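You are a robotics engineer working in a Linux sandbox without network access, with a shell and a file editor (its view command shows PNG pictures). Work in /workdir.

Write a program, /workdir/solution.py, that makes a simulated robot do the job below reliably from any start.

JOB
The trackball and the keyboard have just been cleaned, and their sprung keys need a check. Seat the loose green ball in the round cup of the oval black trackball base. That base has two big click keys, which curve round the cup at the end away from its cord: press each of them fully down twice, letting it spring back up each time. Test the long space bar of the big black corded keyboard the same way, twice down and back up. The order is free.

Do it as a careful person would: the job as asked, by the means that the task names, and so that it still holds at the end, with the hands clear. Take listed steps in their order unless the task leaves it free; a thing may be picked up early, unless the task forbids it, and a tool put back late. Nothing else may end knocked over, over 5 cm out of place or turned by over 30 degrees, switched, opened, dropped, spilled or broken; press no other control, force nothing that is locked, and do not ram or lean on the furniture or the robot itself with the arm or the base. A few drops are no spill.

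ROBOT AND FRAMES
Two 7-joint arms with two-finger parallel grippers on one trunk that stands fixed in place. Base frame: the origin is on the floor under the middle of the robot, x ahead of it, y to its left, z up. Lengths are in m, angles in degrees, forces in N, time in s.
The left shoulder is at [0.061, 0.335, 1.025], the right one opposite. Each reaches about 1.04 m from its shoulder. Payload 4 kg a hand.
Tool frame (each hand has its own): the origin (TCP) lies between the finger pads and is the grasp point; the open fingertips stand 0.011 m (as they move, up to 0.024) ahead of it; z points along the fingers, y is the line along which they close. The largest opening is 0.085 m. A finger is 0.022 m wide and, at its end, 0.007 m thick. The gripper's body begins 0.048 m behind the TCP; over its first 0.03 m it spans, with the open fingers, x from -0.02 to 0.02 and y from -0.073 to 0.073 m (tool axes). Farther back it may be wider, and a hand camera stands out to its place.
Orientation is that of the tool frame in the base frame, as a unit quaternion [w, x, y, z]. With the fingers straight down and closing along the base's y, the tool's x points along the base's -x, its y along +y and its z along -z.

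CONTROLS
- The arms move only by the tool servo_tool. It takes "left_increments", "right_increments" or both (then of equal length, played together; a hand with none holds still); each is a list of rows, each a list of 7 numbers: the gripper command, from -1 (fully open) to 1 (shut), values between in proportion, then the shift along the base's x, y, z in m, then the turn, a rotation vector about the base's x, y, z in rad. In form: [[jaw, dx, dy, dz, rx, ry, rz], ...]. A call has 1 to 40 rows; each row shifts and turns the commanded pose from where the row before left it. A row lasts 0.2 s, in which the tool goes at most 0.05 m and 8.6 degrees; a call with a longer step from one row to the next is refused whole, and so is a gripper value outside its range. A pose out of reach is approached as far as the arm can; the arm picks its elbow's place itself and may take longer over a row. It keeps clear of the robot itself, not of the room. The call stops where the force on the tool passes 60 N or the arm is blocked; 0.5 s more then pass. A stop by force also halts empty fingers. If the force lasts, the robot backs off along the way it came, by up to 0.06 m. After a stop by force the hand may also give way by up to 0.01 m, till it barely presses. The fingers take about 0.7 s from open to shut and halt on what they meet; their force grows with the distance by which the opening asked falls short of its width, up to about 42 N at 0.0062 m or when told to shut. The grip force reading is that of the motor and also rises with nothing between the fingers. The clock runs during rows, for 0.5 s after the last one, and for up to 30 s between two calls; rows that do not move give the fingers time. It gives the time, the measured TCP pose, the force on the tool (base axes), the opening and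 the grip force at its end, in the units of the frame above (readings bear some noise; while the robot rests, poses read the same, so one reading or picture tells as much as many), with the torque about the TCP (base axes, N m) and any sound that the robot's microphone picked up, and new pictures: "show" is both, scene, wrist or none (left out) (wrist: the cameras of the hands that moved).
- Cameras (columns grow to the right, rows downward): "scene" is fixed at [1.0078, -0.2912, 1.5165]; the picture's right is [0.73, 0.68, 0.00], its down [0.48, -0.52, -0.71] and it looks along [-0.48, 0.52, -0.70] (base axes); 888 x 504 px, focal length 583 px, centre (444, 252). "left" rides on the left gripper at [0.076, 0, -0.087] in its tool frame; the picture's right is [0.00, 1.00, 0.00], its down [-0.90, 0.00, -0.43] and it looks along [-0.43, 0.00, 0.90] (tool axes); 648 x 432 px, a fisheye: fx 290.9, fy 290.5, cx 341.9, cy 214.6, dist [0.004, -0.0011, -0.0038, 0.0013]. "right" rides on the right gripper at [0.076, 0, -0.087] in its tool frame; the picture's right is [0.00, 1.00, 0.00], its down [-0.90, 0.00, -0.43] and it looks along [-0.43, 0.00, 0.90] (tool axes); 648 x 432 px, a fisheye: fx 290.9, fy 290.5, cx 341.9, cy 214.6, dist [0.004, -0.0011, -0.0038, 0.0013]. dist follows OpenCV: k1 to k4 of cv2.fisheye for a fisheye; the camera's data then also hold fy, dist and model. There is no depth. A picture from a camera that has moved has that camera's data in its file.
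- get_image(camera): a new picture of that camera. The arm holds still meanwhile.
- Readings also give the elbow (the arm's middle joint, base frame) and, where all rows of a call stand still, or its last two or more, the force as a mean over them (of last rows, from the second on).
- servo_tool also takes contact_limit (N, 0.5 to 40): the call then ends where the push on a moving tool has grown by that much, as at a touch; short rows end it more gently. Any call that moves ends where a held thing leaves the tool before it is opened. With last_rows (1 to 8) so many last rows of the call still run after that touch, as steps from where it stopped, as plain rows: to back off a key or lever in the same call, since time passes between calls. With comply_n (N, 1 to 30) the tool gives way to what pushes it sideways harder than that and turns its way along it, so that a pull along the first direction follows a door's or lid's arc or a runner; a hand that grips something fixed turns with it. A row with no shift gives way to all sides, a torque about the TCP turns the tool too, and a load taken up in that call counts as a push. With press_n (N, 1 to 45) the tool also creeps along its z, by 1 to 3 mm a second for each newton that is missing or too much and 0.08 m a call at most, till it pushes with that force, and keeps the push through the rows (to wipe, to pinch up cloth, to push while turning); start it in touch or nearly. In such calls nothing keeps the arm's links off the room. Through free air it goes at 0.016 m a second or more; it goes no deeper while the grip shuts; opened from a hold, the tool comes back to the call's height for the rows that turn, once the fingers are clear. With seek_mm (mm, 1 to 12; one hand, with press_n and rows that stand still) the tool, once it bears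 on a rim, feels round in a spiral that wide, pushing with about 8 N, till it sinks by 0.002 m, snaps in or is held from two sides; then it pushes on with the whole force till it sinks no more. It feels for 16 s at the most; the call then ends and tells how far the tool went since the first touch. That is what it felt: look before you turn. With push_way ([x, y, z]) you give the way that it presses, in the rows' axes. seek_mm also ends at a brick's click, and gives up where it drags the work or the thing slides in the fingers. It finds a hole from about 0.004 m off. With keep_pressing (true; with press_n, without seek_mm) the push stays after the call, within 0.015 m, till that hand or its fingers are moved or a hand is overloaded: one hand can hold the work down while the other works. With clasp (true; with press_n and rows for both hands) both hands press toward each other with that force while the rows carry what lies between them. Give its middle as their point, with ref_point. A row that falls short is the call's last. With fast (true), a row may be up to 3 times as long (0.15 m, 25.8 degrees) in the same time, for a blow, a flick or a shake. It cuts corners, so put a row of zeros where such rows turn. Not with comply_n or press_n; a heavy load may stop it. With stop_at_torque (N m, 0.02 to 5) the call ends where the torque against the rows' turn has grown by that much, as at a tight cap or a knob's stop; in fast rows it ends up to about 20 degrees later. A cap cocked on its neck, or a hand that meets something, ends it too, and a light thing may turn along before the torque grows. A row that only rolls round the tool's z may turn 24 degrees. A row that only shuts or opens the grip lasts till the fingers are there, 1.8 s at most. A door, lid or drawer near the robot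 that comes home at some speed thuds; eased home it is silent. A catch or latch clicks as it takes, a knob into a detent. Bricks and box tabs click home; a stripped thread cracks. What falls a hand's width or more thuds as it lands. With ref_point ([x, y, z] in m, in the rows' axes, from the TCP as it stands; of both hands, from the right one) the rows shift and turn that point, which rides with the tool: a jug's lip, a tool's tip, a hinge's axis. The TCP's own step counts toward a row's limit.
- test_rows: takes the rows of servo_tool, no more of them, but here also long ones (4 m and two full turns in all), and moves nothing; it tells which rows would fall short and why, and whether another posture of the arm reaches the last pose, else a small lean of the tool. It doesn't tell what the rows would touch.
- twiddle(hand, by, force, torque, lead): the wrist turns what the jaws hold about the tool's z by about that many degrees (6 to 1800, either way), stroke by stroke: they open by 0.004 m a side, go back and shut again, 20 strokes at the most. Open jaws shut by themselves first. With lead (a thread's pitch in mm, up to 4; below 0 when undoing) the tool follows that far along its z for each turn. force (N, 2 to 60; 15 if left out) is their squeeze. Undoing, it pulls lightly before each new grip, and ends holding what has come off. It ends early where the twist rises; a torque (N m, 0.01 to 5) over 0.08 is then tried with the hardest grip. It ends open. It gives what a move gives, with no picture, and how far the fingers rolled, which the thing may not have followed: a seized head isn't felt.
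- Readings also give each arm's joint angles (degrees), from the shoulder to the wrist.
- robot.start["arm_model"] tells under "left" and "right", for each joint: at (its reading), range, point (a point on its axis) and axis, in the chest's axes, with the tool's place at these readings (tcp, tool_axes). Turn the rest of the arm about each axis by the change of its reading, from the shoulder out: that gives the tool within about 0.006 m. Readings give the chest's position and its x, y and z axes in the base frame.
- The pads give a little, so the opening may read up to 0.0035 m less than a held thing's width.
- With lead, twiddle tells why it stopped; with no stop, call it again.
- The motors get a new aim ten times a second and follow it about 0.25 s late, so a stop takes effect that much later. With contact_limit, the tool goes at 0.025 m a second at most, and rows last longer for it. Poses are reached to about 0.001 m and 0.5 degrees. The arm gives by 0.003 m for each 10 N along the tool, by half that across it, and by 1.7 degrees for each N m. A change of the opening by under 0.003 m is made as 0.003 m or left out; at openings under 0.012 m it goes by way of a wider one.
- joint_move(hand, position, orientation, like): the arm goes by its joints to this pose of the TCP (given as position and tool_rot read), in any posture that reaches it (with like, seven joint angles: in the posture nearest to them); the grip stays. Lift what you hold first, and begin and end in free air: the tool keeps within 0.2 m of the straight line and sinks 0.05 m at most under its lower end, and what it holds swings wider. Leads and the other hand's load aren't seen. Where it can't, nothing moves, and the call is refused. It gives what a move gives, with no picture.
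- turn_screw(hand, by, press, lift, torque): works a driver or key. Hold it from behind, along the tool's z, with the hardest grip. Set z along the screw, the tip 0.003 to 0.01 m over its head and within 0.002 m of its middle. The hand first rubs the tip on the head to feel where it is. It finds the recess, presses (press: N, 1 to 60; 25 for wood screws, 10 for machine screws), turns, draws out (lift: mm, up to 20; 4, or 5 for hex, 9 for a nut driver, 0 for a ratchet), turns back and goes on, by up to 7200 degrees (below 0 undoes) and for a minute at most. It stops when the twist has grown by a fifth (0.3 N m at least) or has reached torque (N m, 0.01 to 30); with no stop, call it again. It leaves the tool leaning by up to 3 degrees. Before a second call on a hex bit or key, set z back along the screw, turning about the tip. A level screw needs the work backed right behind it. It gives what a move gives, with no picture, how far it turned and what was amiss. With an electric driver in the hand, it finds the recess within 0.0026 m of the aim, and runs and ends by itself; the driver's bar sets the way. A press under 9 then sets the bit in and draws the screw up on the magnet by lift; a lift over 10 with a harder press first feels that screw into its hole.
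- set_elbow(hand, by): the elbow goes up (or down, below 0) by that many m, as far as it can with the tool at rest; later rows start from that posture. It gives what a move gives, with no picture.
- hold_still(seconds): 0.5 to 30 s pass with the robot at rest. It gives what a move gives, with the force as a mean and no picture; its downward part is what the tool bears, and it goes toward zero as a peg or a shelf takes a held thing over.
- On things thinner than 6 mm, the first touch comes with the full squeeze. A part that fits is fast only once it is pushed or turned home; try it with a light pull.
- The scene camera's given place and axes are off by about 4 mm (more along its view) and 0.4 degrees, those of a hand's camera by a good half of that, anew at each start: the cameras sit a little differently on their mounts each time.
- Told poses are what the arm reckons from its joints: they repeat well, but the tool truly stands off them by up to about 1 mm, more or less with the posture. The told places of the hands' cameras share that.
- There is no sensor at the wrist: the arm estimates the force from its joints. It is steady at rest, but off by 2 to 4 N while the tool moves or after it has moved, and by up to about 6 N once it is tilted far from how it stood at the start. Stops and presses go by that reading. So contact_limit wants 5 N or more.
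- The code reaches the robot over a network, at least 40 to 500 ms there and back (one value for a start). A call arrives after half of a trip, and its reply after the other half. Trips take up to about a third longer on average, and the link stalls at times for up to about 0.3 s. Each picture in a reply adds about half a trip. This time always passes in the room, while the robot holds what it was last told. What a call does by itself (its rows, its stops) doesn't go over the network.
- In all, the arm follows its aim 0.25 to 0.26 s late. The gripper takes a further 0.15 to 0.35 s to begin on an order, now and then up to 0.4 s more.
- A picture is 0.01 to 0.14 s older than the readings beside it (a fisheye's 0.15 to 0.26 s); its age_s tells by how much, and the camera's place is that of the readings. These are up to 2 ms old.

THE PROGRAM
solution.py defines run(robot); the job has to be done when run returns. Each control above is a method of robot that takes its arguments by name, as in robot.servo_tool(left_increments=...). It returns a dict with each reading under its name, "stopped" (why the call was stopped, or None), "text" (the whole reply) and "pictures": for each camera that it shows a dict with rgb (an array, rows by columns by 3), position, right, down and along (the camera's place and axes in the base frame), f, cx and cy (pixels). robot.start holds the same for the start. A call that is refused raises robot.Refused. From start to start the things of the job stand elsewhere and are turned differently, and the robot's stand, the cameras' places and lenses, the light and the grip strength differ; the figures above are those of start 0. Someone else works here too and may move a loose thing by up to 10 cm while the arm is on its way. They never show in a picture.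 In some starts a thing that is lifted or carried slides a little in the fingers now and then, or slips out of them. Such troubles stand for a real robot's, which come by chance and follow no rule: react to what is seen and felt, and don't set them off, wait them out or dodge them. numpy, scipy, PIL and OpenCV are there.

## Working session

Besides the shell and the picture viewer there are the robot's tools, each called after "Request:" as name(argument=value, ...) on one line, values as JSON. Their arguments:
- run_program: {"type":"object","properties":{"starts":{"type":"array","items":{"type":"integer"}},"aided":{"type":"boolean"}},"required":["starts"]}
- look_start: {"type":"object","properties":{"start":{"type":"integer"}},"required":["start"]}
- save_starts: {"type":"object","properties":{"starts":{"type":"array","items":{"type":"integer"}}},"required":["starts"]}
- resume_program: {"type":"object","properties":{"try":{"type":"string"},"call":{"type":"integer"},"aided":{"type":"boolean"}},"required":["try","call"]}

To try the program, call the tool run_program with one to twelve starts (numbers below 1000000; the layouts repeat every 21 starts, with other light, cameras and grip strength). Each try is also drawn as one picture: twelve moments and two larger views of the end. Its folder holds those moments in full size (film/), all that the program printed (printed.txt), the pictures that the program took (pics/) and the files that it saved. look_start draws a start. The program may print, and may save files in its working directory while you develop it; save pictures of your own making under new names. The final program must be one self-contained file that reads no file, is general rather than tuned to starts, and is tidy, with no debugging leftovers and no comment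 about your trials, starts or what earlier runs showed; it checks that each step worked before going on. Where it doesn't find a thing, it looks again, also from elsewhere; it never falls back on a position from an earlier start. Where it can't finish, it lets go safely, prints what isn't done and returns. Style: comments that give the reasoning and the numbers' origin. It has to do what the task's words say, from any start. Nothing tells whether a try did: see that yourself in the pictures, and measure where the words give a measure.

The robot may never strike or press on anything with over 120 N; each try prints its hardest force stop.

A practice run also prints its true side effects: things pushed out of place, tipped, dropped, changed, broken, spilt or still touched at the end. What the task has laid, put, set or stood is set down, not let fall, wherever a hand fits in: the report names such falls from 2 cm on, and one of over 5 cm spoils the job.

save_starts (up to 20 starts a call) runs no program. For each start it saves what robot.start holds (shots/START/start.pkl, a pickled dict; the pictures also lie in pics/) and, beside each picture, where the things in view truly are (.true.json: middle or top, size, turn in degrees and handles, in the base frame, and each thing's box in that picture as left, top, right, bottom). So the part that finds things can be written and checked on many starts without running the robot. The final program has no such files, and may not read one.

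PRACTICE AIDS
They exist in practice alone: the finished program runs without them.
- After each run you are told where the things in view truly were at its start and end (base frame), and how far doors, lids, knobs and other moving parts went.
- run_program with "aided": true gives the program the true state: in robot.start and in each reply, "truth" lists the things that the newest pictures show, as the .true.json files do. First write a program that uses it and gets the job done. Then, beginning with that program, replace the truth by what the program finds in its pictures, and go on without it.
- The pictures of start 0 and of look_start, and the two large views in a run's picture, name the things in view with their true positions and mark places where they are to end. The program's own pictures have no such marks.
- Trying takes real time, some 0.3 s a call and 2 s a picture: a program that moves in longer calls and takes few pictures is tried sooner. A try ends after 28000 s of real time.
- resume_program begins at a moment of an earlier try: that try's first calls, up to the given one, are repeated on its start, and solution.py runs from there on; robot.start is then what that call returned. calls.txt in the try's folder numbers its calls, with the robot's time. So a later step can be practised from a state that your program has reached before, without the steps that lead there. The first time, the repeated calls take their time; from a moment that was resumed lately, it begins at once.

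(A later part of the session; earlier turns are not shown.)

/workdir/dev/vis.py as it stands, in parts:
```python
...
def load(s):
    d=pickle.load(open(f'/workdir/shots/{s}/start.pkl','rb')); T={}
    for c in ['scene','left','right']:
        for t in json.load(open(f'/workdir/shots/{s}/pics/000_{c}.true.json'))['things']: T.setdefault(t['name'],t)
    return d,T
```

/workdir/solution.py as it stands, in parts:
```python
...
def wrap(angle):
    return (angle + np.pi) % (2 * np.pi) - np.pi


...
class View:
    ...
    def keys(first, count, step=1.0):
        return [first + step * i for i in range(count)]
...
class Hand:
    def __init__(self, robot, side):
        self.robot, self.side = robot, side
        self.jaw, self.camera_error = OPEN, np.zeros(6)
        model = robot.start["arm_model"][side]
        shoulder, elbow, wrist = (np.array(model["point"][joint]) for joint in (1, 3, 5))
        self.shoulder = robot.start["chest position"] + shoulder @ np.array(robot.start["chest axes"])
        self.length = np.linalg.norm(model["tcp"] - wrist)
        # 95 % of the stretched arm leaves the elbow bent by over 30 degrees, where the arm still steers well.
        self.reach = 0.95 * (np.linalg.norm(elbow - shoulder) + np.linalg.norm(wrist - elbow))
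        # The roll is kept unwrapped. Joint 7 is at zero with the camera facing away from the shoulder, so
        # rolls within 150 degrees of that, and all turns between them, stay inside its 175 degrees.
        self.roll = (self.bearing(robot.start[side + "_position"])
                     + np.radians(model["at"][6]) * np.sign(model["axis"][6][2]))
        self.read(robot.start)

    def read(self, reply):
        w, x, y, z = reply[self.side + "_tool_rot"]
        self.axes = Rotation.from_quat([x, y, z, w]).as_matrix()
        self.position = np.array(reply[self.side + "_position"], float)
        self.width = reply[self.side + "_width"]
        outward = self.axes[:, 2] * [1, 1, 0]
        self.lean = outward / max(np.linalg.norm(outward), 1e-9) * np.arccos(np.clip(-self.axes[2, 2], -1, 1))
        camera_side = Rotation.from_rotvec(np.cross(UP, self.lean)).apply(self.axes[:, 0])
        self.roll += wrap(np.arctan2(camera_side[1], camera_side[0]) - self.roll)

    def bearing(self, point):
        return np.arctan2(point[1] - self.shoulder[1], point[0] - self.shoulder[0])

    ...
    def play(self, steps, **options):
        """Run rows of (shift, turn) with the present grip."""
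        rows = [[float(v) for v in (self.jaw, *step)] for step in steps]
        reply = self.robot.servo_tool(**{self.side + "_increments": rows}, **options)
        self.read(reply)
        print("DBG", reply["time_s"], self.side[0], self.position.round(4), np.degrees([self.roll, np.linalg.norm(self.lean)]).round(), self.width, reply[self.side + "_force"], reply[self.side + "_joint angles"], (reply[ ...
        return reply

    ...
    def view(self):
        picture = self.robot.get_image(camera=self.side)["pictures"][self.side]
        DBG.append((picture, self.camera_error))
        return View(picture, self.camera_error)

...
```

```bash
cd /workdir && cat runs/005_start0/printed.txt | cut -c1-230 | head -40; python3 - <<'E'
import sys; sys.path.insert(0,'dev')
from vis import *
d,T=load(0)
print(d.keys())
print(d['arm_model']['left'])
print(d['text'])
E
```

```text
DBG base fit 0.34444842292751804
DBG 6.5 r [ 0.3134 -0.4839  1.1248] [89.  0.] 0.0853 [0.1, 2.5, 0.2] [5.4, -4.1, 34.4, 95.4, 2.1, 87.9, 117.7]  
DBG survey [ 0.48884442  0.39333929  0.78868518 -0.80837651] [0.88876037 0.13610301 0.75968518 0.68425861] [0.43782202 0.32016918 0.78718518]
DBG 10.7 l [0.5654 0.383  0.9591] [44.  0.] 0.0853 [0.0, 0.2, -1.3] [-4.6, 31.1, 2.5, 80.6, -1.3, 68.6, -36.4]  
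DBG kb [ 0.48454504  0.39578796  0.78957281 -0.80961138] 102
DBG 14.2 l [0.5156 0.4058 0.9041] [134.   0.] 0.0853 [0.8, 0.9, -0.8] [7.4, 30.1, 25.3, 96.5, -14.6, 56.8, -110.8]  
DBG 19.5 l [0.4973 0.426  0.904 ] [313.   0.] 0.0853 [0.7, -0.3, -0.4] [-26.6, 29.3, -20.7, 97.8, 12.4, 55.3, 47.6]  
DBG cal [ 0.4869  0.3964  0.7884 -0.8194] [ 0.0016 -0.0027 -0.0005 -0.0042 -0.0018  0.0108]
DBG 21.9 l [0.4973 0.4259 0.9041] [314.   0.] 0.0 [0.8, -0.3, -0.3] [-26.5, 29.3, -20.7, 97.8, 12.4, 55.3, 47.5]  
DBG 27.8 l [0.4894 0.4087 0.8775] [487.   0.] 0.0 [0.4, 0.6, 0.1] [-45.8, 89.0, -118.0, 101.2, 82.8, 117.4, 175.7]  
DBG 28.7 l [0.4882 0.4073 0.8774] [487.   1.] 0.0 [0.4, 0.1, 0.3] [-45.8, 88.8, -117.8, 102.0, 82.8, 117.3, 175.0]  
DBG 29.5 l [0.4873 0.4068 0.8777] [486.   1.] 0.0 [0.6, 0.0, 1.3] [-45.7, 88.8, -117.8, 102.1, 82.7, 117.3, 175.3]  
DBG 30.2 l [0.4864 0.4061 0.8777] [486.   1.] 0.0 [1.3, 1.0, 0.2] [-45.7, 88.8, -117.8, 102.3, 82.6, 117.2, 175.6]  
DBG 31.0 l [0.4861 0.4054 0.8774] [486.   1.] 0.0 [0.8, 1.0, -0.3] [-45.7, 88.8, -117.8, 102.5, 82.5, 117.2, 175.4]  
DBG 31.8 l [0.4852 0.4047 0.8776] [485.   1.] 0.0 [1.1, 0.9, -0.4] [-45.6, 88.6, -117.8, 103.1, 82.7, 117.1, 175.3]  
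NOT DONE: space bar: the left hand fell short of [0.485 0.394 0.852]
DBG 33.8 l [0.4852 0.4047 0.8777] [485.   1.] 0.0853 [1.1, 1.0, -0.5] [-45.6, 88.6, -117.8, 103.1, 82.7, 117.2, 175.3]  
DBG 34.5 l [0.485  0.4031 0.8775] [485.   1.] 0.0853 [0.7, 0.7, -0.1] [-45.5, 88.6, -117.7, 103.1, 82.6, 117.1, 175.1]  
DBG 35.3 l [0.4843 0.4025 0.8766] [485.   1.] 0.0853 [1.6, 1.1, 0.1] [-45.5, 88.7, -117.7, 103.4, 82.6, 117.0, 175.4]  
DBG 36.1 l [0.4843 0.4019 0.8775] [484.   1.] 0.0853 [1.1, 0.6, -0.9] [-45.4, 88.6, -117.7, 103.3, 82.5, 117.0, 175.7]  
DBG 36.9 l [0.4833 0.4006 0.8769] [484.   2.] 0.0853 [1.1, 0.6, -0.2] [-45.3, 88.5, -117.6, 104.0, 82.6, 116.9, 175.1]  
DBG 37.6 l [0.4838 0.3994 0.8772] [484.   2.] 0.0853 [0.8, 0.0, 0.4] [-45.2, 88.4, -117.5, 104.0, 82.6, 116.8, 175.5]  
DBG 38.4 l [0.4828 0.3988 0.8769] [484.   2.] 0.0853 [0.8, -0.2, 0.5] [-45.2, 88.4, -117.5, 104.2, 82.5, 116.8, 175.3]  
NOT DONE: click keys: the left hand fell short of [0.833 0.149 0.9  ]
DBG 39.2 l [0.4828 0.3973 0.877 ] [483.   2.] 0.0853 [0.8, -0.2, 0.7] [-45.0, 88.3, -117.4, 104.7, 82.7, 116.7, 175.2]  
DBG 39.9 l [0.4821 0.3966 0.8771] [483.   2.] 0.0853 [0.2, -0.2, -0.4] [-45.0, 88.3, -117.5, 104.8, 82.6, 116.7, 175.5]  
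DBG 40.7 l [0.4813 0.396  0.877 ] [483.   2.] 0.0853 [0.7, 0.2, 0.2] [-44.9, 88.2, -117.5, 105.0, 82.5, 116.7, 175.3]  
DBG 41.5 l [0.4806 0.3951 0.8773] [482.   2.] 0.0853 [-0.4, 0.2, -0.1] [-44.6, 88.7, -118.1, 105.2, 82.7, 117.4, 175.4]  
DBG 42.3 l [0.4795 0.3939 0.8769] [482.   2.] 0.0853 [-0.8, 0.1, -0.3] [-44.5, 88.6, -118.0, 105.9, 82.8, 117.3, 175.2]  
DBG 43.0 l [0.4783 0.393  0.8772] [482.   2.] 0.0853 [-0.9, -0.4, 0.1] [-44.5, 88.5, -118.0, 106.0, 82.7, 117.3, 175.0]  
NOT DONE: ball: the left hand fell short of [0.432 0.32  0.93 ]
dict_keys(['stopped', 'text', 'time_s', 'left_position', 'left_tool_rot', 'left_force', 'left_moment', 'left_width', 'left_grasp_force', 'left_joint angles', 'left_elbow', 'right_position', 'right_tool_rot', 'right_force', 'right_moment', 'right_width', 'right_grasp_force', 'right_joint angles', 'right_elbow', 'chest position', 'chest axes', 'pictures', 'arm_model'])
{'at': [11.66, 20.82, 34.15, 89.02, -12.01, 73.82, -155.92], 'range': [[-175.0, 175.0], [-126.0, 126.0], [-175.0, 175.0], [2.0, 145.0], [-175.0, 175.0], [-117.0, 117.0], [-175.0, 175.0]], 'point': [[0.06, 0.33, -0.1284], [0.0611, 0.3353, 0.0], [0.1356, 0.3264, 0.1966], [0.211, 0.3054, 0.392], [0.396, 0.3814, 0.3328], [0.489, 0.4227, 0.3033], [0.4892, 0.4226, 0.1359]], 'axis': [[0.0, 0.0, -1.0], [0.2021, 0.9794, 0.0], [0.3481, -0.0718, 0.9347], [-0.3467, 0.9165, 0.1995], [0.8768, 0.3922, -0.2781], [-0.4084, 0.9128, -0.0004], [0.0008, -0.0001, -1.0]], 'slides': [False, False, False, False, False, False, False], 'tcp': [0.4893, 0.4225, -0.0062], 'tool_axes': [[-1.0, -0.0005, -0.0007], [-0.0005, 1.0, -0.0001], [0.0008, -0.0001, -1.0]]}
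time_s: 0.0
left_position: [0.4891, 0.4228, 1.0185]
left_tool_rot: [0.0, -0.001, 1.0, 0.0]
left_force: [0.0, 0.0, 0.0]
left_moment: [0.0, 0.0, 0.0]
left_width: 0.0853
left_grasp_force: 0.1
left_joint angles: [11.7, 20.8, 34.2, 89.0, -12.0, 73.8, -155.9]
left_elbow: [0.2111, 0.3059, 1.4171]
right_position: [0.3761, -0.0067, 1.0169]
right_tool_rot: [0.0, 0.0, 1.0, 0.001]
right_force: [0.0, 0.0, 0.0]
right_moment: [0.0, 0.0, 0.0]
right_width: 0.0853
right_grasp_force: 0.0
right_joint angles: [44.4, 21.1, -1.4, 85.8, 0.5, 73.1, 134.1]
right_elbow: [0.172, -0.2279, 1.417]
chest position: [0.0001, 0.0, 1.0248]
chest axes: [[1.0, 0.0004, 0.0], [-0.0004, 1.0, 0.0], [0.0, 0.0, 1.0]]
```

```bash
cd /workdir && ls runs/005_start0 runs/005_start0/pics | head -40; head -5 runs/005_start0/calls.txt | cut -c1-300; cp solution.py src.py
python3 - <<'E'
s=open('/workdir/src.py').read()
s=s.replace('''        # The roll is kept unwrapped. Joint 7 is at zero with the camera facing away from the shoulder, so
        # rolls within 150 degrees of that, and all turns between them, stay inside its 175 degrees.
        self.roll = (self.bearing(robot.start[side + "_position"])
                     + np.radians(model["at"][6]) * np.sign(model["axis"][6][2]))
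        self.read(robot.start)
''','''        self.read(robot.start)
''')
s=s.replace('''        self.roll += wrap(np.arctan2(camera_side[1], camera_side[0]) - self.roll)
''','''        # The roll is kept unwrapped. Joint 7 is at zero with the camera facing away from the shoulder, so
        # rolls within 150 degrees of that, and all turns between them, stay inside its 175 degrees.
        rough = self.bearing(self.position) - np.radians(reply[self.side + "_joint angles"][6])
        self.roll = rough + wrap(np.arctan2(camera_side[1], camera_side[0]) - rough)
''')
import re
s='\n'.join(l for l in s.split('\n') if 'DBG.append' not in l and not l.startswith('DBG = ') and 'pickle' not in l and 'print("DBG", reply["time_s"]' not in l)
open('/workdir/src.py','w').write(s)
E
cat > dev/tail.py <<'E'


# ---- development wrapper
_run, _log, _print = run, open("log.txt", "w"), print
np.set_printoptions(precision=4, suppress=True, linewidth=200)


def print(*a):
    _print(*a, file=_log, flush=True)
    if not str(a[0]).startswith("DBG"):
        _print(*a)


class _Spy:
    def __init__(self, robot):
        self._r, self.n, self.pics = robot, 0, []

    def __getattr__(self, name):
        f = getattr(self._r, name)
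        if name in ("start", "Refused"):
            return f

        def call(**kw):
            r = f(**kw)
            self.n += 1
            side = kw.get("hand") or ("left" if "left_increments" in kw else "right" if "right_increments" in kw else None)
            if side:
                print("DBG", self.n, name[:5], r["time_s"], side[0], np.array(r[side + "_position"]), r[side + "_width"], r[side + "_force"],
                      np.round(r[side + "_joint angles"]).astype(int), (r["stopped"] or "")[:110], r.get("heard", ""))
            else:
                print("DBG", self.n, name, kw, r.get("time_s"), r.get("heard", ""))
            for c, p in (r.get("pictures") or {}).items():
                self.pics.append((self.n, c, p))
            if "truth" in r:
                for t in r["truth"]:
                    if "ball" in t["name"] and "base" not in t["name"]:
                        print("DBG    truth", {k: v for k, v in t.items() if k in ("name", "middle")})
            return r
        return call


def run(robot):
    import pickle
    spy = _Spy(robot)
    try:
        _run(spy)
    finally:
        pickle.dump(spy.pics, open("pics.pkl", "wb"))
E
cat > mk.sh <<'E'
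cat /workdir/src.py /workdir/dev/tail.py > /workdir/solution.py
E
sh mk.sh; python3 -c "import ast;ast.parse(open('solution.py').read())"
```

```text
runs/005_start0:
calls.txt
film
film.png
pics
pics.pkl
printed.txt
solution.py

runs/005_start0/pics:
000_left.json
000_left.png
000_right.json
000_right.png
000_scene.json
000_scene.png
004_left.json
004_left.png
007_left.json
007_left.png
010_left.json
010_left.png
1 6.5 s servo_tool
2 10.7 s servo_tool
3 10.8 s get_image
4 14.2 s servo_tool
5 14.3 s get_image
```

Request:
run_program(starts=[0,6])

```text
start 0: the program ran to its end; ended at 104 s after 51 calls; force stops 0; side effects: none; picture: runs/006_start0/film.png
truly, at the start (base frame, m): trackball ball middle [0.436, 0.323, 0.791], turned 97.0 degrees; trackball cup top [0.888, 0.137, 0.775], turned -45.0 degrees; right click key middle [0.877, 0.091, 0.783], slid to -0.0 (shut 0.0, open 0.001); left click key middle [0.841, 0.138, 0.783], slid to -0.0 (shut 0.0, open 0.001); space key middle [0.487, 0.395, 0.788], slid to -0.0 (shut 0.0, open 0.004); letter g key middle [0.506, 0.43, 0.79], slid to -0.0 (shut 0.0, open 0.004); letter f key middle [0.493, 0.444, 0.79], slid to -0.0 (shut 0.0, open 0.004); letter v key middle [0.486, 0.424, 0.789], slid to -0.0 (shut 0.0, open 0.004); letter b key middle [0.499, 0.41, 0.789], slid to -0.0 (shut 0.0, open 0.004); letter t key middle [0.517, 0.447, 0.791], slid to -0.0 (shut 0.0, open 0.004); letter c key middle [0.473, 0.438, 0.789], slid to -0.0 (shut 0.0, open 0.004); letter h key middle [0.519, 0.416, 0.79], slid to -0.0 (shut 0.0, open 0.004); letter r key middle [0.504, 0.46, 0.791], slid to -0.0 (shut 0.0, open 0.004); letter d key middle [0.48, 0.458, 0.79], slid to -0.0 (shut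 0.0, open 0.004); letter y key middle [0.53, 0.433, 0.791], slid to -0.0 (shut 0.0, open 0.004); letter n key middle [0.512, 0.396, 0.789], slid to -0.0 (shut 0.0, open 0.004)
truly, at the end (base frame, m): trackball ball middle [0.888, 0.138, 0.802], turned 73.0 degrees; trackball cup top [0.888, 0.137, 0.775], turned -45.0 degrees; right click key middle [0.878, 0.091, 0.783], slid to -0.0 (shut 0.0, open 0.001); left click key middle [0.842, 0.138, 0.783], slid to -0.0 (shut 0.0, open 0.001); space key middle [0.487, 0.395, 0.788], slid to -0.0 (shut 0.0, open 0.004); trackball base middle [0.898, 0.145, 0.78], turned -52.0 degrees; keypad minus key middle [0.741, 0.239, 0.792], slid to -0.0 (shut 0.0, open 0.004); keypad plus key middle [0.72, 0.219, 0.791], slid to -0.0 (shut 0.0, open 0.004); wrist rest middle [0.777, 0.048, 0.769], turned -52.0 degrees; volume dial middle [0.755, 0.263, 0.795], turned to 0.0 degrees (shut -120.0, open 120.0); keypad star key middle [0.728, 0.252, 0.792], slid to -0.0 (shut 0.0, open 0.004); keypad enter key middle [0.692, 0.193, 0.788], slid to -0.0 (shut 0.0, open 0.004); keypad six key middle [0.7, 0.226, 0.79], slid to -0.0 (shut 0.0, open 0.004); keypad three key middle [0.686, 0.213, 0.789], slid to -0.0 (shut 0.0, open 0.004); keypad slash key middle [0.714, 0.266, 0.792], slid to -0.0 (shut 0.0, open 0.004); keypad eight key middle [0.701, 0.253, 0.791], slid to -0.0 (shut 0.0, open 0.004)
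truly, parts that move: right click key slides from 0 (shut) to 1 (open) mm: -0 at the start, -0 to -0 on the way, -0 at the end; left click key slides from 0 (shut) to 1 (open) mm: -0 at the start, -0 to -0 on the way, -0 at the end; space key slides from 0 (shut) to 4 (open) mm: -0 at the start, -0 to -0 on the way, -0 at the end; letter g key slides from 0 (shut) to 4 (open) mm: -0 at the start, -0 to -0 on the way, -0 at the end; letter f key slides from 0 (shut) to 4 (open) mm: -0 at the start, -0 to -0 on the way, -0 at the end; letter v key slides from 0 (shut) to 4 (open) mm: -0 at the start, -0 to -0 on the way, -0 at the end; letter b key slides from 0 (shut) to 4 (open) mm: -0 at the start, -0 to -0 on the way, -0 at the end; letter t key slides from 0 (shut) to 4 (open) mm: -0 at the start, -0 to -0 on the way, -0 at the end
done: space bar
NOT DONE: click keys: the key did not click twice
done: ball

start 6: the program ran to its end; ended at 17 s after 10 calls; force stops 0; side effects: none; picture: runs/006_start6/film.png
truly, at the start (base frame, m): trackball ball middle [0.492, -0.135, 0.791], turned 124.0 degrees; trackball cup top [0.674, -0.532, 0.775], turned -90.0 degrees; right click key middle [0.635, -0.556, 0.783], slid to -0.0 (shut 0.0, open 0.001); left click key middle [0.642, -0.498, 0.783], slid to -0.0 (shut 0.0, open 0.001); space key middle [0.574, -0.065, 0.788], slid to -0.0 (shut 0.0, open 0.004); wrist rest middle [0.533, -0.516, 0.769], turned -97.0 degrees; row seven pad one middle [0.655, -0.648, 0.778], slid to -0.0 (shut 0.0, open 0.002); row seven pad two middle [0.651, -0.672, 0.778], slid to -0.0 (shut 0.0, open 0.002); row seven pad three middle [0.647, -0.696, 0.778], slid to -0.0 (shut 0.0, open 0.002);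 row seven pad four middle [0.643, -0.72, 0.778], slid to -0.0 (shut 0.0, open 0.002); row seven pad five middle [0.639, -0.744, 0.778], slid to -0.0 (shut 0.0, open 0.002); row six pad one middle [0.683, -0.653, 0.778], slid to -0.0 (shut 0.0, open 0.002); row six pad two middle [0.679, -0.677, 0.778], slid to -0.0 (shut 0.0, open 0.002); row six pad three middle [0.675, -0.701, 0.778], slid to -0.0 (shut 0.0, open 0.002); row seven pad six middle [0.635, -0.768, 0.778], slid to -0.0 (shut 0.0, open 0.002); row six pad four middle [0.671, -0.725, 0.778], slid to -0.0 (shut 0.0, open 0.002)
truly, at the end (base frame, m): trackball ball middle [0.492, -0.135, 0.791], turned 124.0 degrees; trackball cup top [0.674, -0.532, 0.775], turned -90.0 degrees; right click key middle [0.635, -0.556, 0.783], slid to -0.0 (shut 0.0, open 0.001); left click key middle [0.642, -0.498, 0.783], slid to -0.0 (shut 0.0, open 0.001); space key middle [0.574, -0.065, 0.788], slid to -0.0 (shut 0.0, open 0.004); keypad enter key middle [0.576, -0.354, 0.788], slid to -0.0 (shut 0.0, open 0.004); wrist rest middle [0.533, -0.516, 0.769], turned -97.0 degrees; keypad dot key middle [0.566, -0.334, 0.788], slid to -0.0 (shut 0.0, open 0.004); keypad plus key middle [0.614, -0.355, 0.791], slid to -0.0 (shut 0.0, open 0.004); keypad three key middle [0.585, -0.335, 0.789], slid to -0.0 (shut 0.0, open 0.004); keypad six key middle [0.605, -0.335, 0.79], slid to -0.0 (shut 0.0, open 0.004); keypad two key middle [0.586, -0.316, 0.789], slid to -0.0 (shut 0.0, open 0.004); keypad zero key middle [0.567, -0.306, 0.788], slid to -0.0 (shut 0.0, open 0.004); keypad minus key middle [0.642, -0.355, 0.792], slid to -0.0 (shut 0.0, open 0.004); keypad nine key middle [0.624, -0.336, 0.791], slid to -0.0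 (shut 0.0, open 0.004); keypad five key middle [0.605, -0.316, 0.79], slid to -0.0 (shut 0.0, open 0.004)
truly, parts that move: right click key slides from 0 (shut) to 1 (open) mm: -0 at the start, -0 to -0 on the way, -0 at the end; left click key slides from 0 (shut) to 1 (open) mm: -0 at the start, -0 to -0 on the way, -0 at the end; space key slides from 0 (shut) to 4 (open) mm: -0 at the start, -0 to -0 on the way, -0 at the end; row seven pad one slides from 0 (shut) to 2 (open) mm: -0 at the start, -0 to -0 on the way, -0 at the end; row seven pad two slides from 0 (shut) to 2 (open) mm: -0 at the start, -0 to -0 on the way, -0 at the end; row seven pad three slides from 0 (shut) to 2 (open) mm: -0 at the start, -0 to -0 on the way, -0 at the end; row seven pad four slides from 0 (shut) to 2 (open) mm: -0 at the start, -0 to -0 on the way, -0 at the end; row seven pad five slides from 0 (shut) to 2 (open) mm: -0 at the start, -0 to -0 on the way, -0 at the end
NOT DONE: space bar: the right hand fell short of [ 0.62  -0.126  0.959]
NOT DONE: click keys: the right hand fell short of [ 0.637 -0.534  0.906]
NOT DONE: ball: the right hand fell short of [ 0.484 -0.136  0.929]
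```

```bash
cd /workdir && cut -c1-250 runs/006_start0/log.txt; echo; cut -c1-250 runs/006_start6/log.txt; cat runs/006_start6/printed.txt | head
```

```text
DBG base fit 0.34444842292751804
DBG 1 servo 8.9 r [ 0.3142 -0.4836  1.1251] 0.0853 [-0.1, 1.8, -1.6] [ 92 -49  52  96  41 114 175]  
DBG survey [ 0.4888  0.3933  0.7887 -0.8084] [0.8888 0.1361 0.7597 0.6843] [0.4378 0.3202 0.7872]
DBG 2 servo 13.1 l [0.5649 0.383  0.9593] 0.0853 [0.5, 0.8, 0.7] [ -5  31   2  81  -1  68 -36]  
DBG 3 get_image {'camera': 'left'} None 
DBG kb [ 0.4855  0.3953  0.7898 -0.8037] 102
DBG 4 servo 16.7 l [0.5165 0.4054 0.9034] 0.0853 [2.3, -0.3, -0.3] [   8   30   25   97  -15   56 -111]  
DBG 5 get_image {'camera': 'left'} None 
DBG 6 servo 21.9 l [0.4988 0.4269 0.9048] 0.0853 [-0.4, -1.5, -0.6] [-27  30 -21  98  12  55  48]  
DBG 7 get_image {'camera': 'left'} None 
DBG cal [ 0.4879  0.3959  0.7884 -0.8069] [ 0.0033 -0.0031 -0.0002 -0.0021 -0.0049 -0.0009]
DBG 8 servo 24.6 l [0.4988 0.4267 0.9047] 0.0 [0.0, -1.5, -0.5] [-27  30 -21  98  12  55  48]  
DBG 9 servo 25.6 l [0.4852 0.3935 0.8509] 0.0 [0.6, 0.9, 1.6] [-22  32 -19 106  15  44  41]  
DBG 10 servo 26.6 l [0.4864 0.3939 0.8248] 0.0 [-0.4, 0.8, 1.8] [-21  35 -18 107  16  40  40]  
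DBG 11 servo 30.6 l [0.4864 0.394  0.8244] 0.0 [-0.1, 0.0, -1.5] [-21  35 -18 107  16  41  40]  click
DBG press None click 4.0
DBG 12 servo 31.4 l [0.4849 0.3942 0.8246] 0.0 [0.8, 0.0, -1.0] [-22  35 -18 107  16  41  40]  
DBG 13 servo 35.0 l [0.4854 0.3939 0.825 ] 0.0 [1.6, 0.3, -1.9] [-21  35 -18 107  16  41  40]  click
DBG press None click 4.6
DBG 14 servo 35.8 l [0.4853 0.3939 0.8521] 0.0 [0.3, 1.4, 0.5] [-22  32 -20 105  14  45  42]  
DBG desk 0.7636999999999999
done: space bar
DBG 15 servo 36.5 l [0.4852 0.3938 0.8742] 0.0 [0.3, 1.0, 1.3] [-23  30 -20 104  13  48  43]  
DBG 16 servo 38.3 l [0.4853 0.394  0.874 ] 0.0853 [0.4, 0.9, 1.5] [-23  30 -20 104  13  48  43]  
DBG 17 servo 41.1 l [0.832  0.1497 0.9027] 0.0853 [0.0, 0.4, 0.6] [11 60 -8 40  8 58 -3]  
DBG 18 get_image {'camera': 'left'} None 
DBG base [0.8912 0.1374 0.7637 0.6621] 0.38579256274789797 0.6506612126635822
DBG 19 servo 44.0 l [0.8314 0.1496 0.9035] 0.0 [-0.5, -0.4, 0.0] [11 60 -8 40  8 58 -3]  
DBG 20 servo 45.0 l [0.8417 0.133  0.8576] 0.0 [1.3, 0.0, 0.8] [12 66 -8 35  8 58 -2]  
DBG 21 servo 46.0 l [0.8409 0.1323 0.8279] 0.0 [-0.2, 1.4, 1.4] [12 67 -7 38  8 54 -3]  
DBG 22 servo 49.9 l [0.841  0.1322 0.8288] 0.0 [0.0, 1.1, -0.7] [12 67 -7 37  8 54 -3]  
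DBG press None None 0.8
DBG 23 servo 50.6 l [0.8413 0.1324 0.83  ] 0.0 [0.4, 1.0, 0.2] [12 67 -7 38  8 54 -2]  
DBG 24 servo 54.6 l [0.8413 0.1328 0.8292] 0.0 [-0.8, -0.3, -0.7] [12 66 -7 38  8 53 -2]  
DBG press None None 1.2
DBG 25 servo 55.4 l [0.8414 0.1328 0.8289] 0.0 [0.3, -0.6, -0.5] [12 67 -7 38  8 54 -2]  
DBG 26 servo 59.2 l [0.8411 0.1328 0.8293] 0.0 [0.6, 0.1, -1.4] [12 67 -7 38  8 54 -2]  
DBG press None None 1.3
DBG 27 servo 60.0 l [0.8414 0.1325 0.8295] 0.0 [0.8, -1.4, -1.4] [12 67 -7 37  8 55 -2]  
DBG 28 servo 63.7 l [0.8413 0.1326 0.829 ] 0.0 [-0.5, 0.5, 1.4] [12 67 -7 37  8 55 -2]  
DBG press None None 1.0
DBG 29 servo 64.4 l [0.8415 0.1331 0.8302] 0.0 [-0.5, -0.1, 0.8] [12 67 -7 38  8 54 -2]  
DBG 30 servo 68.7 l [0.8413 0.133  0.829 ] 0.0 [0.7, -1.2, -1.5] [12 66 -7 38  8 53 -2]  
DBG press None None 1.0
NOT DONE: click keys: the key did not click twice
DBG 31 servo 70.7 l [0.8413 0.1331 0.8288] 0.0853 [0.6, -1.1, -1.6] [12 66 -7 38  8 53 -2]  
DBG 32 servo 71.7 l [0.8411 0.1326 0.8738] 0.0853 [0.6, -0.5, 1.3] [12 64 -7 35  7 59 -2]  
DBG 33 servo 74.6 l [0.4319 0.3211 0.9307] 0.0853 [1.5, -1.2, -0.4] [ -4  17  -6 110   2  53  -2]  
DBG 34 get_image {'camera': 'left'} None 
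DBG 35 servo 75.9 l [0.4377 0.3236 0.854 ] 0.0853 [0.7, -1.0, 0.4] [ -1  25  -2 115   2  40 -15]  
DBG 36 get_image {'camera': 'left'} None 
DBG ball [0.437  0.3237 0.7912] [0.4388 0.3236 0.7912]
DBG 37 servo 78.8 l [0.4377 0.3242 0.7985] 0.0853 [-0.2, 0.0, 0.2] [  0  32  -2 118   2  30 -16]  
DBG 38 servo 80.9 l [0.4382 0.3237 0.799 ] 0.0547 [-0.6, -0.4, -0.1] [ -1  32  -2 118   2  30 -16]  
DBG 39 servo 82.1 l [0.4393 0.3241 0.8187] 0.0547 [-1.3, 0.0, -1.3] [  0  29  -2 118   2  33 -16]  
DBG 40 servo 86.8 l [0.6819 0.1012 0.8188] 0.0547 [0.8, 0.0, -1.3] [17 61 -8 49  8 71 -3]  
DBG 41 servo 88.8 l [0.7727 0.1175 0.8182] 0.0547 [-0.3, -0.6, -0.3] [14 66 -7 37  7 67 -2]  
DBG 42 servo 89.7 l [0.771  0.1172 0.8469] 0.0547 [-0.3, -1.0, -1.6] [14 63 -7 39  7 67 -2]  
DBG 43 servo 91.9 l [0.8877 0.138  0.8471] 0.0547 [-1.1, -1.8, -1.2] [11 67 -6 38  7 45 -2]  
DBG 44 get_image {'camera': 'left'} None 
DBG held [-0.0061  0.0007  0.0144]
DBG 45 servo 92.8 l [0.8892 0.1377 0.8423] 0.0547 [0.1, -0.3, -0.5] [11 67 -6 38  8 44 -3]  
DBG 46 servo 99.0 l [0.8889 0.1374 0.82  ] 0.0547 [-0.1, -0.8, 2.8] [11 69 -6 39  7 42 -2] stopped in row 28 (left hand): the force on the tool changed by as much as was asked; the commanded pose now l 
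DBG drop 0.002307771590393193
DBG 47 servo 100.3 l [0.8889 0.1374 0.8199] 0.0673 [0.0, -0.7, 1.9] [11 69 -6 39  7 42 -2]  
DBG 48 servo 101.3 l [0.8888 0.138  0.8742] 0.0673 [-1.1, 0.3, -1.1] [11 66 -6 36  7 48 -2]  
DBG 49 servo 102.7 l [0.8888 0.1381 0.873 ] 0.0853 [0.3, -0.3, -0.6] [11 66 -6 36  7 48 -2]  
DBG 50 servo 103.8 l [0.8357 0.1506 0.8922] 0.0853 [0.2, 0.2, 0.3] [11 60 -7 40  6 56 -2]  
DBG 51 get_image {'camera': 'left'} None 
DBG seated [-0.0029 -0.0011  0.0019] [-0.0027 -0.0011  0.    ]
done: ball

DBG base fit 0.35039693579792597
DBG 1 servo 7.2 l [0.3142 0.4826 1.1251] 0.0853 [0.4, -1.4, -1.6] [ 16  -5  44  95   3  88 116]  
DBG survey [ 0.5741 -0.0645  0.7882 -1.599 ] [ 0.6781 -0.5477  0.7592  6.1856] [ 0.4897 -0.1334  0.7867]
DBG 2 servo 10.3 r [ 0.5247 -0.4444  1.0039] 0.0853 [1.5, -1.3, 1.3] [  24   68  117   84  -69  117 -176]  
DBG 3 servo 11.1 r [ 0.5236 -0.4441  1.004 ] 0.0853 [2.7, -1.2, 1.6] [  25   68  117   84  -69  117 -175]  
DBG 4 servo 11.9 r [ 0.5227 -0.4427  1.003 ] 0.0853 [2.6, -1.3, 1.4] [  25   69  117   85  -69  117 -175]  
NOT DONE: space bar: the right hand fell short of [ 0.62  -0.126  0.959]
DBG 5 servo 12.8 r [ 0.5223 -0.4438  1.0025] 0.0853 [2.6, -0.4, 1.4] [  25   69  117   85  -69  117 -176]  
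DBG 6 servo 13.6 r [ 0.5215 -0.4445  1.0013] 0.0853 [2.3, -0.7, 0.8] [  25   69  118   85  -69  117 -175]  
DBG 7 servo 14.5 r [ 0.521  -0.4455  1.0012] 0.0853 [2.4, -0.7, 0.8] [  25   69  118   86  -69  117 -176]  
NOT DONE: click keys: the right hand fell short of [ 0.637 -0.534  0.906]
DBG 8 servo 15.3 r [ 0.5206 -0.4441  1.0003] 0.0853 [2.8, -0.6, 0.7] [  25   69  118   86  -69  117 -176]  
DBG 9 servo 16.1 r [ 0.5198 -0.4435  1.0002] 0.0853 [3.0, -1.3, 0.4] [  25   69  118   86  -69  117 -175]  
DBG 10 servo 16.9 r [ 0.5188 -0.4425  0.9991] 0.0853 [2.7, -0.9, 1.0] [  25   69  118   87  -69  117 -176]  
NOT DONE: ball: the right hand fell short of [ 0.484 -0.136  0.929]
NOT DONE: space bar: the right hand fell short of [ 0.62  -0.126  0.959]
NOT DONE: click keys: the right hand fell short of [ 0.637 -0.534  0.906]
NOT DONE: ball: the right hand fell short of [ 0.484 -0.136  0.929]
```

```bash
cd /workdir && cat runs/004_start2/printed.txt | cut -c1-260 | head -70; cat runs/004_start2/solution.py | head -120
```

```text
park t 3.4 p [ 0.33   -0.4016  1.0996] psi 180.1 lean 0.2 f [-1.5  1.6  0.6] None w 0.0851 0.1 [63.7, -16.2, 61.1, 102.3, 13.9, 85.8, 175.5] None {"right joints allow a turn about the tool's z of": [360.0, -50.0]} []
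    err [ 0.   -0.44 -0.4 ] rot 0.26
roll t 8.5 p [0.471  0.4138 1.0753] psi 11.0 lean 0.1 f [-2.1  0.4  1. ] None w 0.0851 0.1 [0.9, 14.9, 16.8, 84.0, -4.2, 81.7, 4.9] None {"left joints allow a turn about the tool's z of": [180.0, -230.0]} []
    err [ 0.1 -0.4 -0.4] rot 0.13
look t 12.4 p [0.8733 0.1572 0.9596] psi -12.6 lean 31.0 f [-0.8 -2.4  1.2] None w 0.0851 0.1 [14.3, 58.3, 9.4, 35.6, -10.4, 55.5, 4.6] None {"left joints allow a turn about the tool's z of": [180.0, -190.0]} []
    err [0.4251 1.3868 1.412 ] rot 0.16
look t 14.4 p [0.8924 0.1508 0.8683] psi -12.5 lean 32.0 f [ 2.2 -1.7  0. ] None w 0.0851 0.1 [14.4, 64.9, 8.6, 38.5, -10.7, 45.0, 5.1] None {"left joints allow a turn about the tool's z of": [190.0, -190.0]} []
    err [-0.2573 -0.6412 -1.3328] rot 0.08
grip t 16.3 p [0.8922 0.151  0.8686] psi -12.5 lean 32.0 f [ 2.6 -1.5 -0.2] [2.28, -1.58, -0.1] w 0.0 29.3 [14.4, 64.9, 8.6, 38.4, -10.7, 45.1, 5.1] None {"left joints allow a turn about the tool's z of": [190.0, -190.0]} []
go t 17.2 p [0.9002 0.1309 0.8555] psi -13.4 lean 33.9 f [-0.4 -2.1 -1.6] None w 0.0 29.4 [15.4, 66.7, 8.2, 37.9, -10.9, 42.0, 5.0] None {"left joints allow a turn about the tool's z of": [190.0, -190.0]} []
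    err [ 0.3791 -0.1176  0.452 ] rot 0.3
go t 18.7 p [0.8998 0.1308 0.8248] psi -13.6 lean 34.2 f [ 0.1 -2.3 -1.1] None w 0.0 29.4 [15.5, 68.2, 7.9, 40.5, -10.9, 37.6, 5.3] None {"left joints allow a turn about the tool's z of": [190.0, -200.0]} []
    err [-0.0209 -0.2176 -0.248 ] rot 0.23
PRESS t 22.7 p [0.8995 0.1308 0.8134] psi -13.6 lean 34.2 f [ 0.3 -1.5  1.6] None w 0.0 29.8 [15.5, 69.0, 7.8, 40.8, -10.9, 36.5, 5.4] stopped in row 17 (left hand): the force on the tool changed by as much as was asked; the commanded pose now lies on the row'
   depth [-0.3209 -0.2176 -1.648 ]
 85.8, 175.4]
right_elbow: [0.018, -0.4331, 1.4309]
left joints allow a turn about the tool's z of: [190.0, -200.0]
chest position: [-0.0, 0.0001, 1.0247]
chest axes: [[1.0, 0.0, 0.0001], [0.0, 1.0, 0.0], [-0.0001, 0.0, 1.0]]
heard: click
stopped in row 17 (left hand): the force on the tool changed by as much as was asked; the commanded pose now lies on the row's line, as far along as the tool got
hold t 23.6 p [0.8995 0.1308 0.8135] psi -13.6 lean 34.2 f [ 0.  -1.5  1.3] [0.06, -1.46, 1.32] w 0.0 29.4 [15.5, 69.0, 7.8, 40.8, -10.9, 36.5, 5.4] None {"left joints allow a turn about the tool's z of": [190.0, -200.0]} [('left click key', 0.0012)]
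go t 24.6 p [0.9    0.1316 0.8253] psi -14.1 lean 34.2 f [-0.7 -0.6  0.8] None w 0.0 29.4 [15.2, 68.2, 7.5, 40.3, -10.8, 37.7, 6.0] None {"left joints allow a turn about the tool's z of": [190.0, -200.0]} []
    err [0.1791 0.5824 0.252 ] rot 0.4
PRESS t 27.1 p [0.9001 0.1312 0.8138] psi -14.1 lean 34.1 f [-0.2 -1.3  3.3] None w 0.0 30.5 [15.2, 69.1, 7.3, 40.5, -10.8, 36.7, 6.1] stopped in row 10 (left hand): the force on the tool changed by as much as was asked; the commanded pose now lies on the row'
   depth [ 0.2791  0.1824 -1.248 ]
.8, 175.4]
right_elbow: [0.018, -0.4331, 1.4309]
left joints allow a turn about the tool's z of: [190.0, -200.0]
chest position: [-0.0001, 0.0001, 1.0247]
chest axes: [[1.0, 0.0, 0.0001], [0.0, 1.0, 0.0], [-0.0001, 0.0, 1.0]]
heard: click
stopped in row 10 (left hand): the force on the tool changed by as much as was asked; the commanded pose now lies on the row's line, as far along as the tool got
hold t 28.1 p [0.9001 0.1312 0.8138] psi -14.1 lean 34.1 f [-0.3 -1.1  2.7] [-0.21, -1.22, 2.88] w 0.0 29.8 [15.2, 69.1, 7.3, 40.5, -10.8, 36.7, 6.1] None {"left joints allow a turn about the tool's z of": [190.0, -200.0]} [('left click key', 0.0012)]
go t 29.0 p [0.9003 0.1306 0.8243] psi -13.4 lean 33.8 f [-0.6 -2.9  0.1] None w 0.0 30.1 [15.3, 68.7, 7.7, 39.0, -10.7, 39.0, 5.1] None {"left joints allow a turn about the tool's z of": [190.0, -200.0]} []
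    err [ 0.4791 -0.4176 -0.748 ] rot 0.37
go t 30.1 p [0.899  0.1315 0.8662] psi -13.6 lean 34.1 f [ 0.4 -0.9  1.2] None w 0.0 29.7 [15.4, 65.6, 8.1, 38.4, -10.2, 42.3, 4.7] None {"left joints allow a turn about the tool's z of": [190.0, -190.0]} []
    err [-0.8209  0.4824  1.152 ] rot 0.17
go t 31.0 p [0.9309 0.0884 0.8526] psi -15.9 lean 43.7 f [-0.2  0.  -1.1] None w 0.0 29.0 [17.3, 68.7, 6.6, 40.0, -10.8, 27.9, 6.0] None {"left joints allow a turn about the tool's z of": [200.0, -200.0]} []
    err [ 0.326   0.0074 -1.3054] rot 0.31
go t 32.2 p [0.9306 0.0881 0.8243] psi -16.1 lean 44.2 f [ 1.2 -0.8  0.3] None w 0.0 29.5 [16.8, 70.5, 5.3, 41.8, -11.0, 23.8, 7.4] None {"left joints allow a turn about the tool's z of": [200.0, -210.0]} []
    err [ 0.026  -0.2926  0.3946] rot 0.34
PRESS t 36.1 p [0.9312 0.0876 0.8135] psi -16.3 lean 44.2 f [-0.6 -1.2  2.1] None w 0.0 29.7 [16.8, 71.4, 5.1, 41.6, -11.0, 23.0, 7.5] stopped in row 16 (left hand): the force on the tool changed by as much as was asked; the commanded pose now lies on the row'
   depth [ 0.626  -0.7926 -0.4054]
, 14.0, 85.8, 175.4]
right_elbow: [0.018, -0.4331, 1.4309]
left joints allow a turn about the tool's z of: [200.0, -210.0]
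chest position: [-0.0, 0.0001, 1.0247]
chest axes: [[1.0, 0.0, 0.0], [0.0, 1.0, 0.0], [0.0, 0.0, 1.0]]
heard: click
stopped in row 16 (left hand): the force on the tool changed by as much as was asked; the commanded pose now lies on the row's line, as far along as the tool got
hold t 37.0 p [0.9312 0.0876 0.8136] psi -16.3 lean 44.2 f [-0.7 -1.4  1.8] [-0.59, -1.28, 1.97] w 0.0 29.8 [16.8, 71.4, 5.1, 41.6, -11.0, 23.0, 7.5] None {"left joints allow a turn about the tool's z of": [200.0, -210.0]} [('right click key', 0.0012)]
go t 38.0 p [0.9296 0.0892 0.8226] psi -15.8 lean 44.1 f [ 0.4 -2.  -0.9] None w 0.0 29.7 [17.0, 70.4, 5.7, 42.3, -10.9, 23.5, 6.7] None {"left joints allow a turn about the tool's z of": [200.0, -200.0], 'heard': 'click'} []
    err [-0.974   0.8074 -1.3054] rot 0.16
PRESS t 40.5 p [0.9304 0.0882 0.8133] psi -15.6 lean 44.5 f [-0.3 -3.6  1.5] None w 0.0 29.8 [17.0, 71.2, 5.5, 42.5, -10.9, 22.1, 6.8] stopped in row 9 (left hand): the force on the tool changed by as much as was asked; the commanded pose now lies on the row's
   depth [-0.174  -0.1926 -0.6054]
, 85.8, 175.4]
right_elbow: [0.018, -0.4331, 1.4309]
left joints allow a turn about the tool's z of: [200.0, -200.0]
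chest position: [-0.0, 0.0001, 1.0247]
chest axes: [[1.0, 0.0, 0.0001], [0.0, 1.0, 0.0], [-0.0001, 0.0, 1.0]]
heard: click
stopped in row 9 (left hand): the force on the tool changed by as much as was asked; the commanded pose now lies on the row's line, as far along as the tool got
hold t 41.5 p [0.9301 0.0887 0.8133] psi -15.8 lean 44.2 f [ 0.3 -4.7  1.8] [0.19, -4.23, 1.63] w 0.0 29.6 [17.0, 71.2, 5.5, 42.2, -10.9, 22.7, 6.8] None {"left joints allow a turn about the tool's z of": [200.0, -200.0]} [('right click key', 0.0012)]
go t 42.6 p [0.9299 0.0885 0.8233] psi -15.8 lean 44.1 f [-0.2 -1.  -0.7] None w 0.0 29.7 [17.1, 70.5, 5.8, 41.9, -10.8, 23.8, 6.5] None {"left joints allow a turn about the tool's z of": [200.0, -200.0]} []
    err [-0.674   0.1074 -0.6054] rot 0.17
go t 43.6 p [0.9313 0.0888 0.8644] psi -15.9 lean 43.7 f [-0.2  1.1 -1.1] None w 0.0 30.1 [17.3, 67.9, 6.6, 39.6, -10.3, 29.2, 5.6] None {"left joints allow a turn about the tool's z of": [200.0, -200.0]} []
    err [0.726  0.4074 0.4946] rot 0.39
go t 44.6 p [0.9312 0.0886 0.9143] psi -15.9 lean 43.7 f [ 0.7 -2.4  0.3] None w 0.0 29.4 [17.3, 65.2, 7.2, 36.3, -9.8, 35.1, 4.7] None {"left joints allow a turn about the tool's z of": [190.0, -200.0]} []
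import numpy as np, cv2, pickle
from scipy.spatial.transform import Rotation as Rot
np.set_printoptions(precision=4,suppress=True,linewidth=200)
UP=np.array([0,0,1.])
CAM=np.array([0.076,0,-0.087])
def R_of(q): return Rot.from_quat([q[1],q[2],q[3],q[0]]).as_matrix()
def toolR(psi,lean):
    return Rot.from_rotvec([lean[1],-lean[0],0]).as_matrix()@Rot.from_euler('z',psi).as_matrix()@np.diag([1.,-1,-1])
def wrap(a): return (a+np.pi)%(2*np.pi)-np.pi
class H:
    def __init__(s,robot,side):
        s.r=robot; s.side=side; s.jaw=-1; o=robot.start; m=o['arm_model'][side]
        s.sh=np.array(o['chest position'])+m['point'][1]
        s.psi=s.az(o[side+'_position'])+np.radians(m['at'][6])*m['axis'][6][2]
        s.take(o)
    def az(s,p): return np.arctan2(p[1]-s.sh[1],p[0]-s.sh[0])
    def take(s,o):
        s.o=o; s.p=np.array(o[s.side+'_position']); s.R=R_of(o[s.side+'_tool_rot']); s.f=np.array(o[s.side+'_force'])
        z=s.R[:,2]; s.lean=z[:2]/max(np.hypot(*z[:2]),1e-9)*np.arccos(np.clip(-z[2],-1,1))
        x=Rot.from_rotvec([-s.lean[1],s.lean[0],0]).apply(s.R[:,0]); s.psi+=wrap(np.arctan2(x[1],x[0])-s.psi)
        return o
    def lean_for(s,p,least=0,reach=0.70):
        a=s.az(p); u=np.array([np.cos(a),np.sin(a)])
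        for t in np.radians(np.arange(least,60)):
            w=np.array(p)-0.3095*np.array([*(u*np.sin(t)),-np.cos(t)])
            if np.linalg.norm(w-s.sh)<reach: break
        return u*t
    def rows(s,rows,tag='',**k):
        o=s.take(s.r.servo_tool(**{s.side+'_increments':[[float(x) for x in r] for r in rows]},**k))
        extra={k:v for k,v in o.items() if k not in('text','truth','pictures','stopped','time_s') and not k.startswith(('left_','right_','chest'))}
        print(tag,'t',o['time_s'],'p',s.p,'psi %.1f lean %.1f'%(np.degrees(s.psi),np.degrees(np.linalg.norm(s.lean))),'f',s.f,o.get(s.side+'_mean force'),'w',o[s.side+'_width'],o[s.side+'_grasp_force'],o[s.side+'_joint angles'],o['stopped'],extra, [(t['name'],t['now']) for t in o.get('truth',[]) if abs(t.get('now',0))>1e-5])
        return o
    def go(s,p,psi=None,lean=None,step=0.04,tag='go',**k):
        psi=s.psi if psi is None else psi; lean=s.lean if lean is None else np.array(lean)
        d=np.array(p)-s.p
        n=int(max(1,np.ceil(np.linalg.norm(d)/step),np.ceil(np.degrees(abs(psi-s.psi)+np.linalg.norm(lean-s.lean))/8)))
        Rs=[toolR(s.psi+(psi-s.psi)*i/n,s.lean+(lean-s.lean)*i/n) for i in range(n+1)]
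        rows=[[s.jaw,*(d/n),*Rot.from_matrix(Rs[i+1]@Rs[i].T).as_rotvec()] for i in range(n)]
        for i in range(0,n,40): o=s.rows(rows[i:i+40],tag=tag,**k)
        print('    err',(s.p-p)*1000,'rot',np.degrees(Rot.from_matrix(Rs[-1]@s.R.T).magnitude()).round(2))
        return o
    def grip(s,j):
        s.jaw=j; return s.rows([[j,0,0,0,0,0,0]]*2,tag='grip')
    def pic(s):
        o=s.r.get_image(camera=s.side); s.o=o
        return o['pictures'][s.side]
    def look(s,p,dist,psi=None,least=25):
        if psi is None: psi=s.az(p)
        a=s.az(p)
        for t in np.radians(np.arange(least,60)):
            lean=t*np.array([np.cos(a),np.sin(a)]); R=toolR(psi,lean)
            tcp=np.array(p)-dist*(R@np.array([-np.sin(0.3),0,np.cos(0.3)]))-R@CAM
            if np.linalg.norm(tcp-0.3095*R[:,2]-s.sh)<0.70: break
        s.go(tcp,psi,lean,tag='look')
        return s.pic()
def truth(o):
    return {x['name']:x for x in o['truth']}
def run(robot):
    T=truth(robot.start)
    cup=np.array(T['trackball cup']['top']); sp=np.array(T['space key']['handles'][0]); yaw=np.radians(T['trackball cup']['yaw']-1.5)
    hs=[H(robot,'left'),H(robot,'right')]
    hs.sort(key=lambda h:np.linalg.norm(h.sh-cup)); h,o=hs
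    pics={}
    o.go([0.33,o.sh[1]*1.2,1.1],tag='park')
    h.take(o.o)
    pics['scene']=robot.get_image(camera='scene')['pictures']['scene']
    h.go(h.p,h.az(h.p),tag='roll')
    pics['tb0']=h.look(cup+[0,0,0.025],0.28)
    pics['tb1']=h.look(cup+[0,0,0.025],0.19)
    h.grip(1)
    for key in ['left click key','right click key']:
        k=np.array(T[key]['handles'][0]); lean=h.lean_for(k+[0,0,0.03]); psi=h.az(k); R=toolR(psi,lean)
        tcp=k-R@np.array([-0.011,0,0.024])
        h.go(tcp+[0,0,0.04],psi,lean)
        h.go(tcp+[0,0,0.01],psi,lean,step=0.01)
        pics[key]=h.pic()
        for st in (0.001,0.002):
            h.rows([[1,0,0,-st,0,0,0]]*int(0.025/st),tag='PRESS',contact_limit=6)
            print('   depth',(h.p-tcp)*1000); print(h.o['text'][-400:])
            h.rows([[1,0,0,0,0,0,0]]*2,tag='hold')
            h.go(tcp+[0,0,0.01],psi,lean,step=0.01)
        pics[key+'s']=robot.get_image(camera='scene')['pictures']['scene']
        h.go(tcp+[0,0,0.05],psi,lean)
    h.go(h.p+[0,0,0.05]); h.grip(-1)
    b=np.array(T['trackball ball']['centre'])
    psi=yaw+np.pi/2; psi=h.az(b)+wrap(psi-h.az(b))
    pics['b0']=h.look(b,0.2,psi,least=0)
    b=np.array(truth(h.o)['trackball ball']['centre'])
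    lean=h.lean_for(b); R=toolR(psi,lean); off=np.array([0,0,0.010])
    h.go(b-R@off+[0,0,0.06],psi,lean); pics['b1']=h.pic()
    h.go(b-R@off,psi,lean,step=0.015); pics['b2']=h.pic()
    h.grip(1); pics['b3']=h.pic(); print(truth(h.o)['trackball ball'])
    h.go(h.p+[0,0,0.07],step=0.02); pics['b4']=h.pic(); print(truth(h.o)['trackball ball'])
    seat=cup+[0,0,0.0275]; lean=h.lean_for(seat); psi=h.az(seat); R=toolR(psi,lean)
    h.go(seat-R@off+[0,0,0.06],psi,lean,step=0.03); pics['b5']=h.pic(); print(truth(h.o)['trackball ball'])
    h.go(seat-R@off+[0,0,0.02],psi,lean,step=0.01)
    h.rows([[1,0,0,-0.001,0,0,0]]*25,tag='SEAT',contact_limit=5); pics['b6']=h.pic(); print(truth(h.o)['trackball ball'])
    pics['seats']=robot.get_image(camera='scene')['pictures']['scene']
    h.rows([[1,0,0,0.002,0,0,0]])
    h.grip(-0.6); pics['b7']=h.pic(); print(truth(h.o)['trackball ball'])
    h.go(h.p+[0,0,0.08],step=0.02); h.grip(-1)
    pics['b8']=h.look(seat,0.19)
    psi=h.az(sp)+wrap(yaw-h.az(sp))
    if abs(psi-h.az(sp))>np.pi/2: psi=h.az(sp)+wrap(yaw+np.pi-h.az(sp))
    pics['k0']=h.look(sp+0.04*np.array([-np.sin(yaw),np.cos(yaw),0]),0.25,h.az(sp)+wrap(yaw+np.pi/2-h.az(sp)),least=15)
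    pics['k1']=h.look(sp,0.2,psi,least=0)
    h.grip(1)
    tcp=sp+[0,0,0.024]-0.002*np.array([-np.sin(yaw),np.cos(yaw),0])
    h.go(tcp+[0,0,0.04],psi,[0,0]); pics['k2']=h.pic()
    h.go(tcp+[0,0,0.01],psi,[0,0],step=0.01); pics['k3']=h.pic()
    for st in (0.001,0.002):
        h.rows([[1,0,0,-st,0,0,0]]*int(0.025/st),tag='PRESS',contact_limit=6)
        print('   depth',(h.p-tcp)*1000)
        h.rows([[1,0,0,0,0,0,0]]*2,tag='hold')
        pics['k4']=h.pic()
        h.go(tcp+[0,0,0.01],psi,[0,0],step=0.01)
    h.go(tcp+[0,0,0.15])
    pickle.dump(pics,open('pics.pkl','wb'))
```

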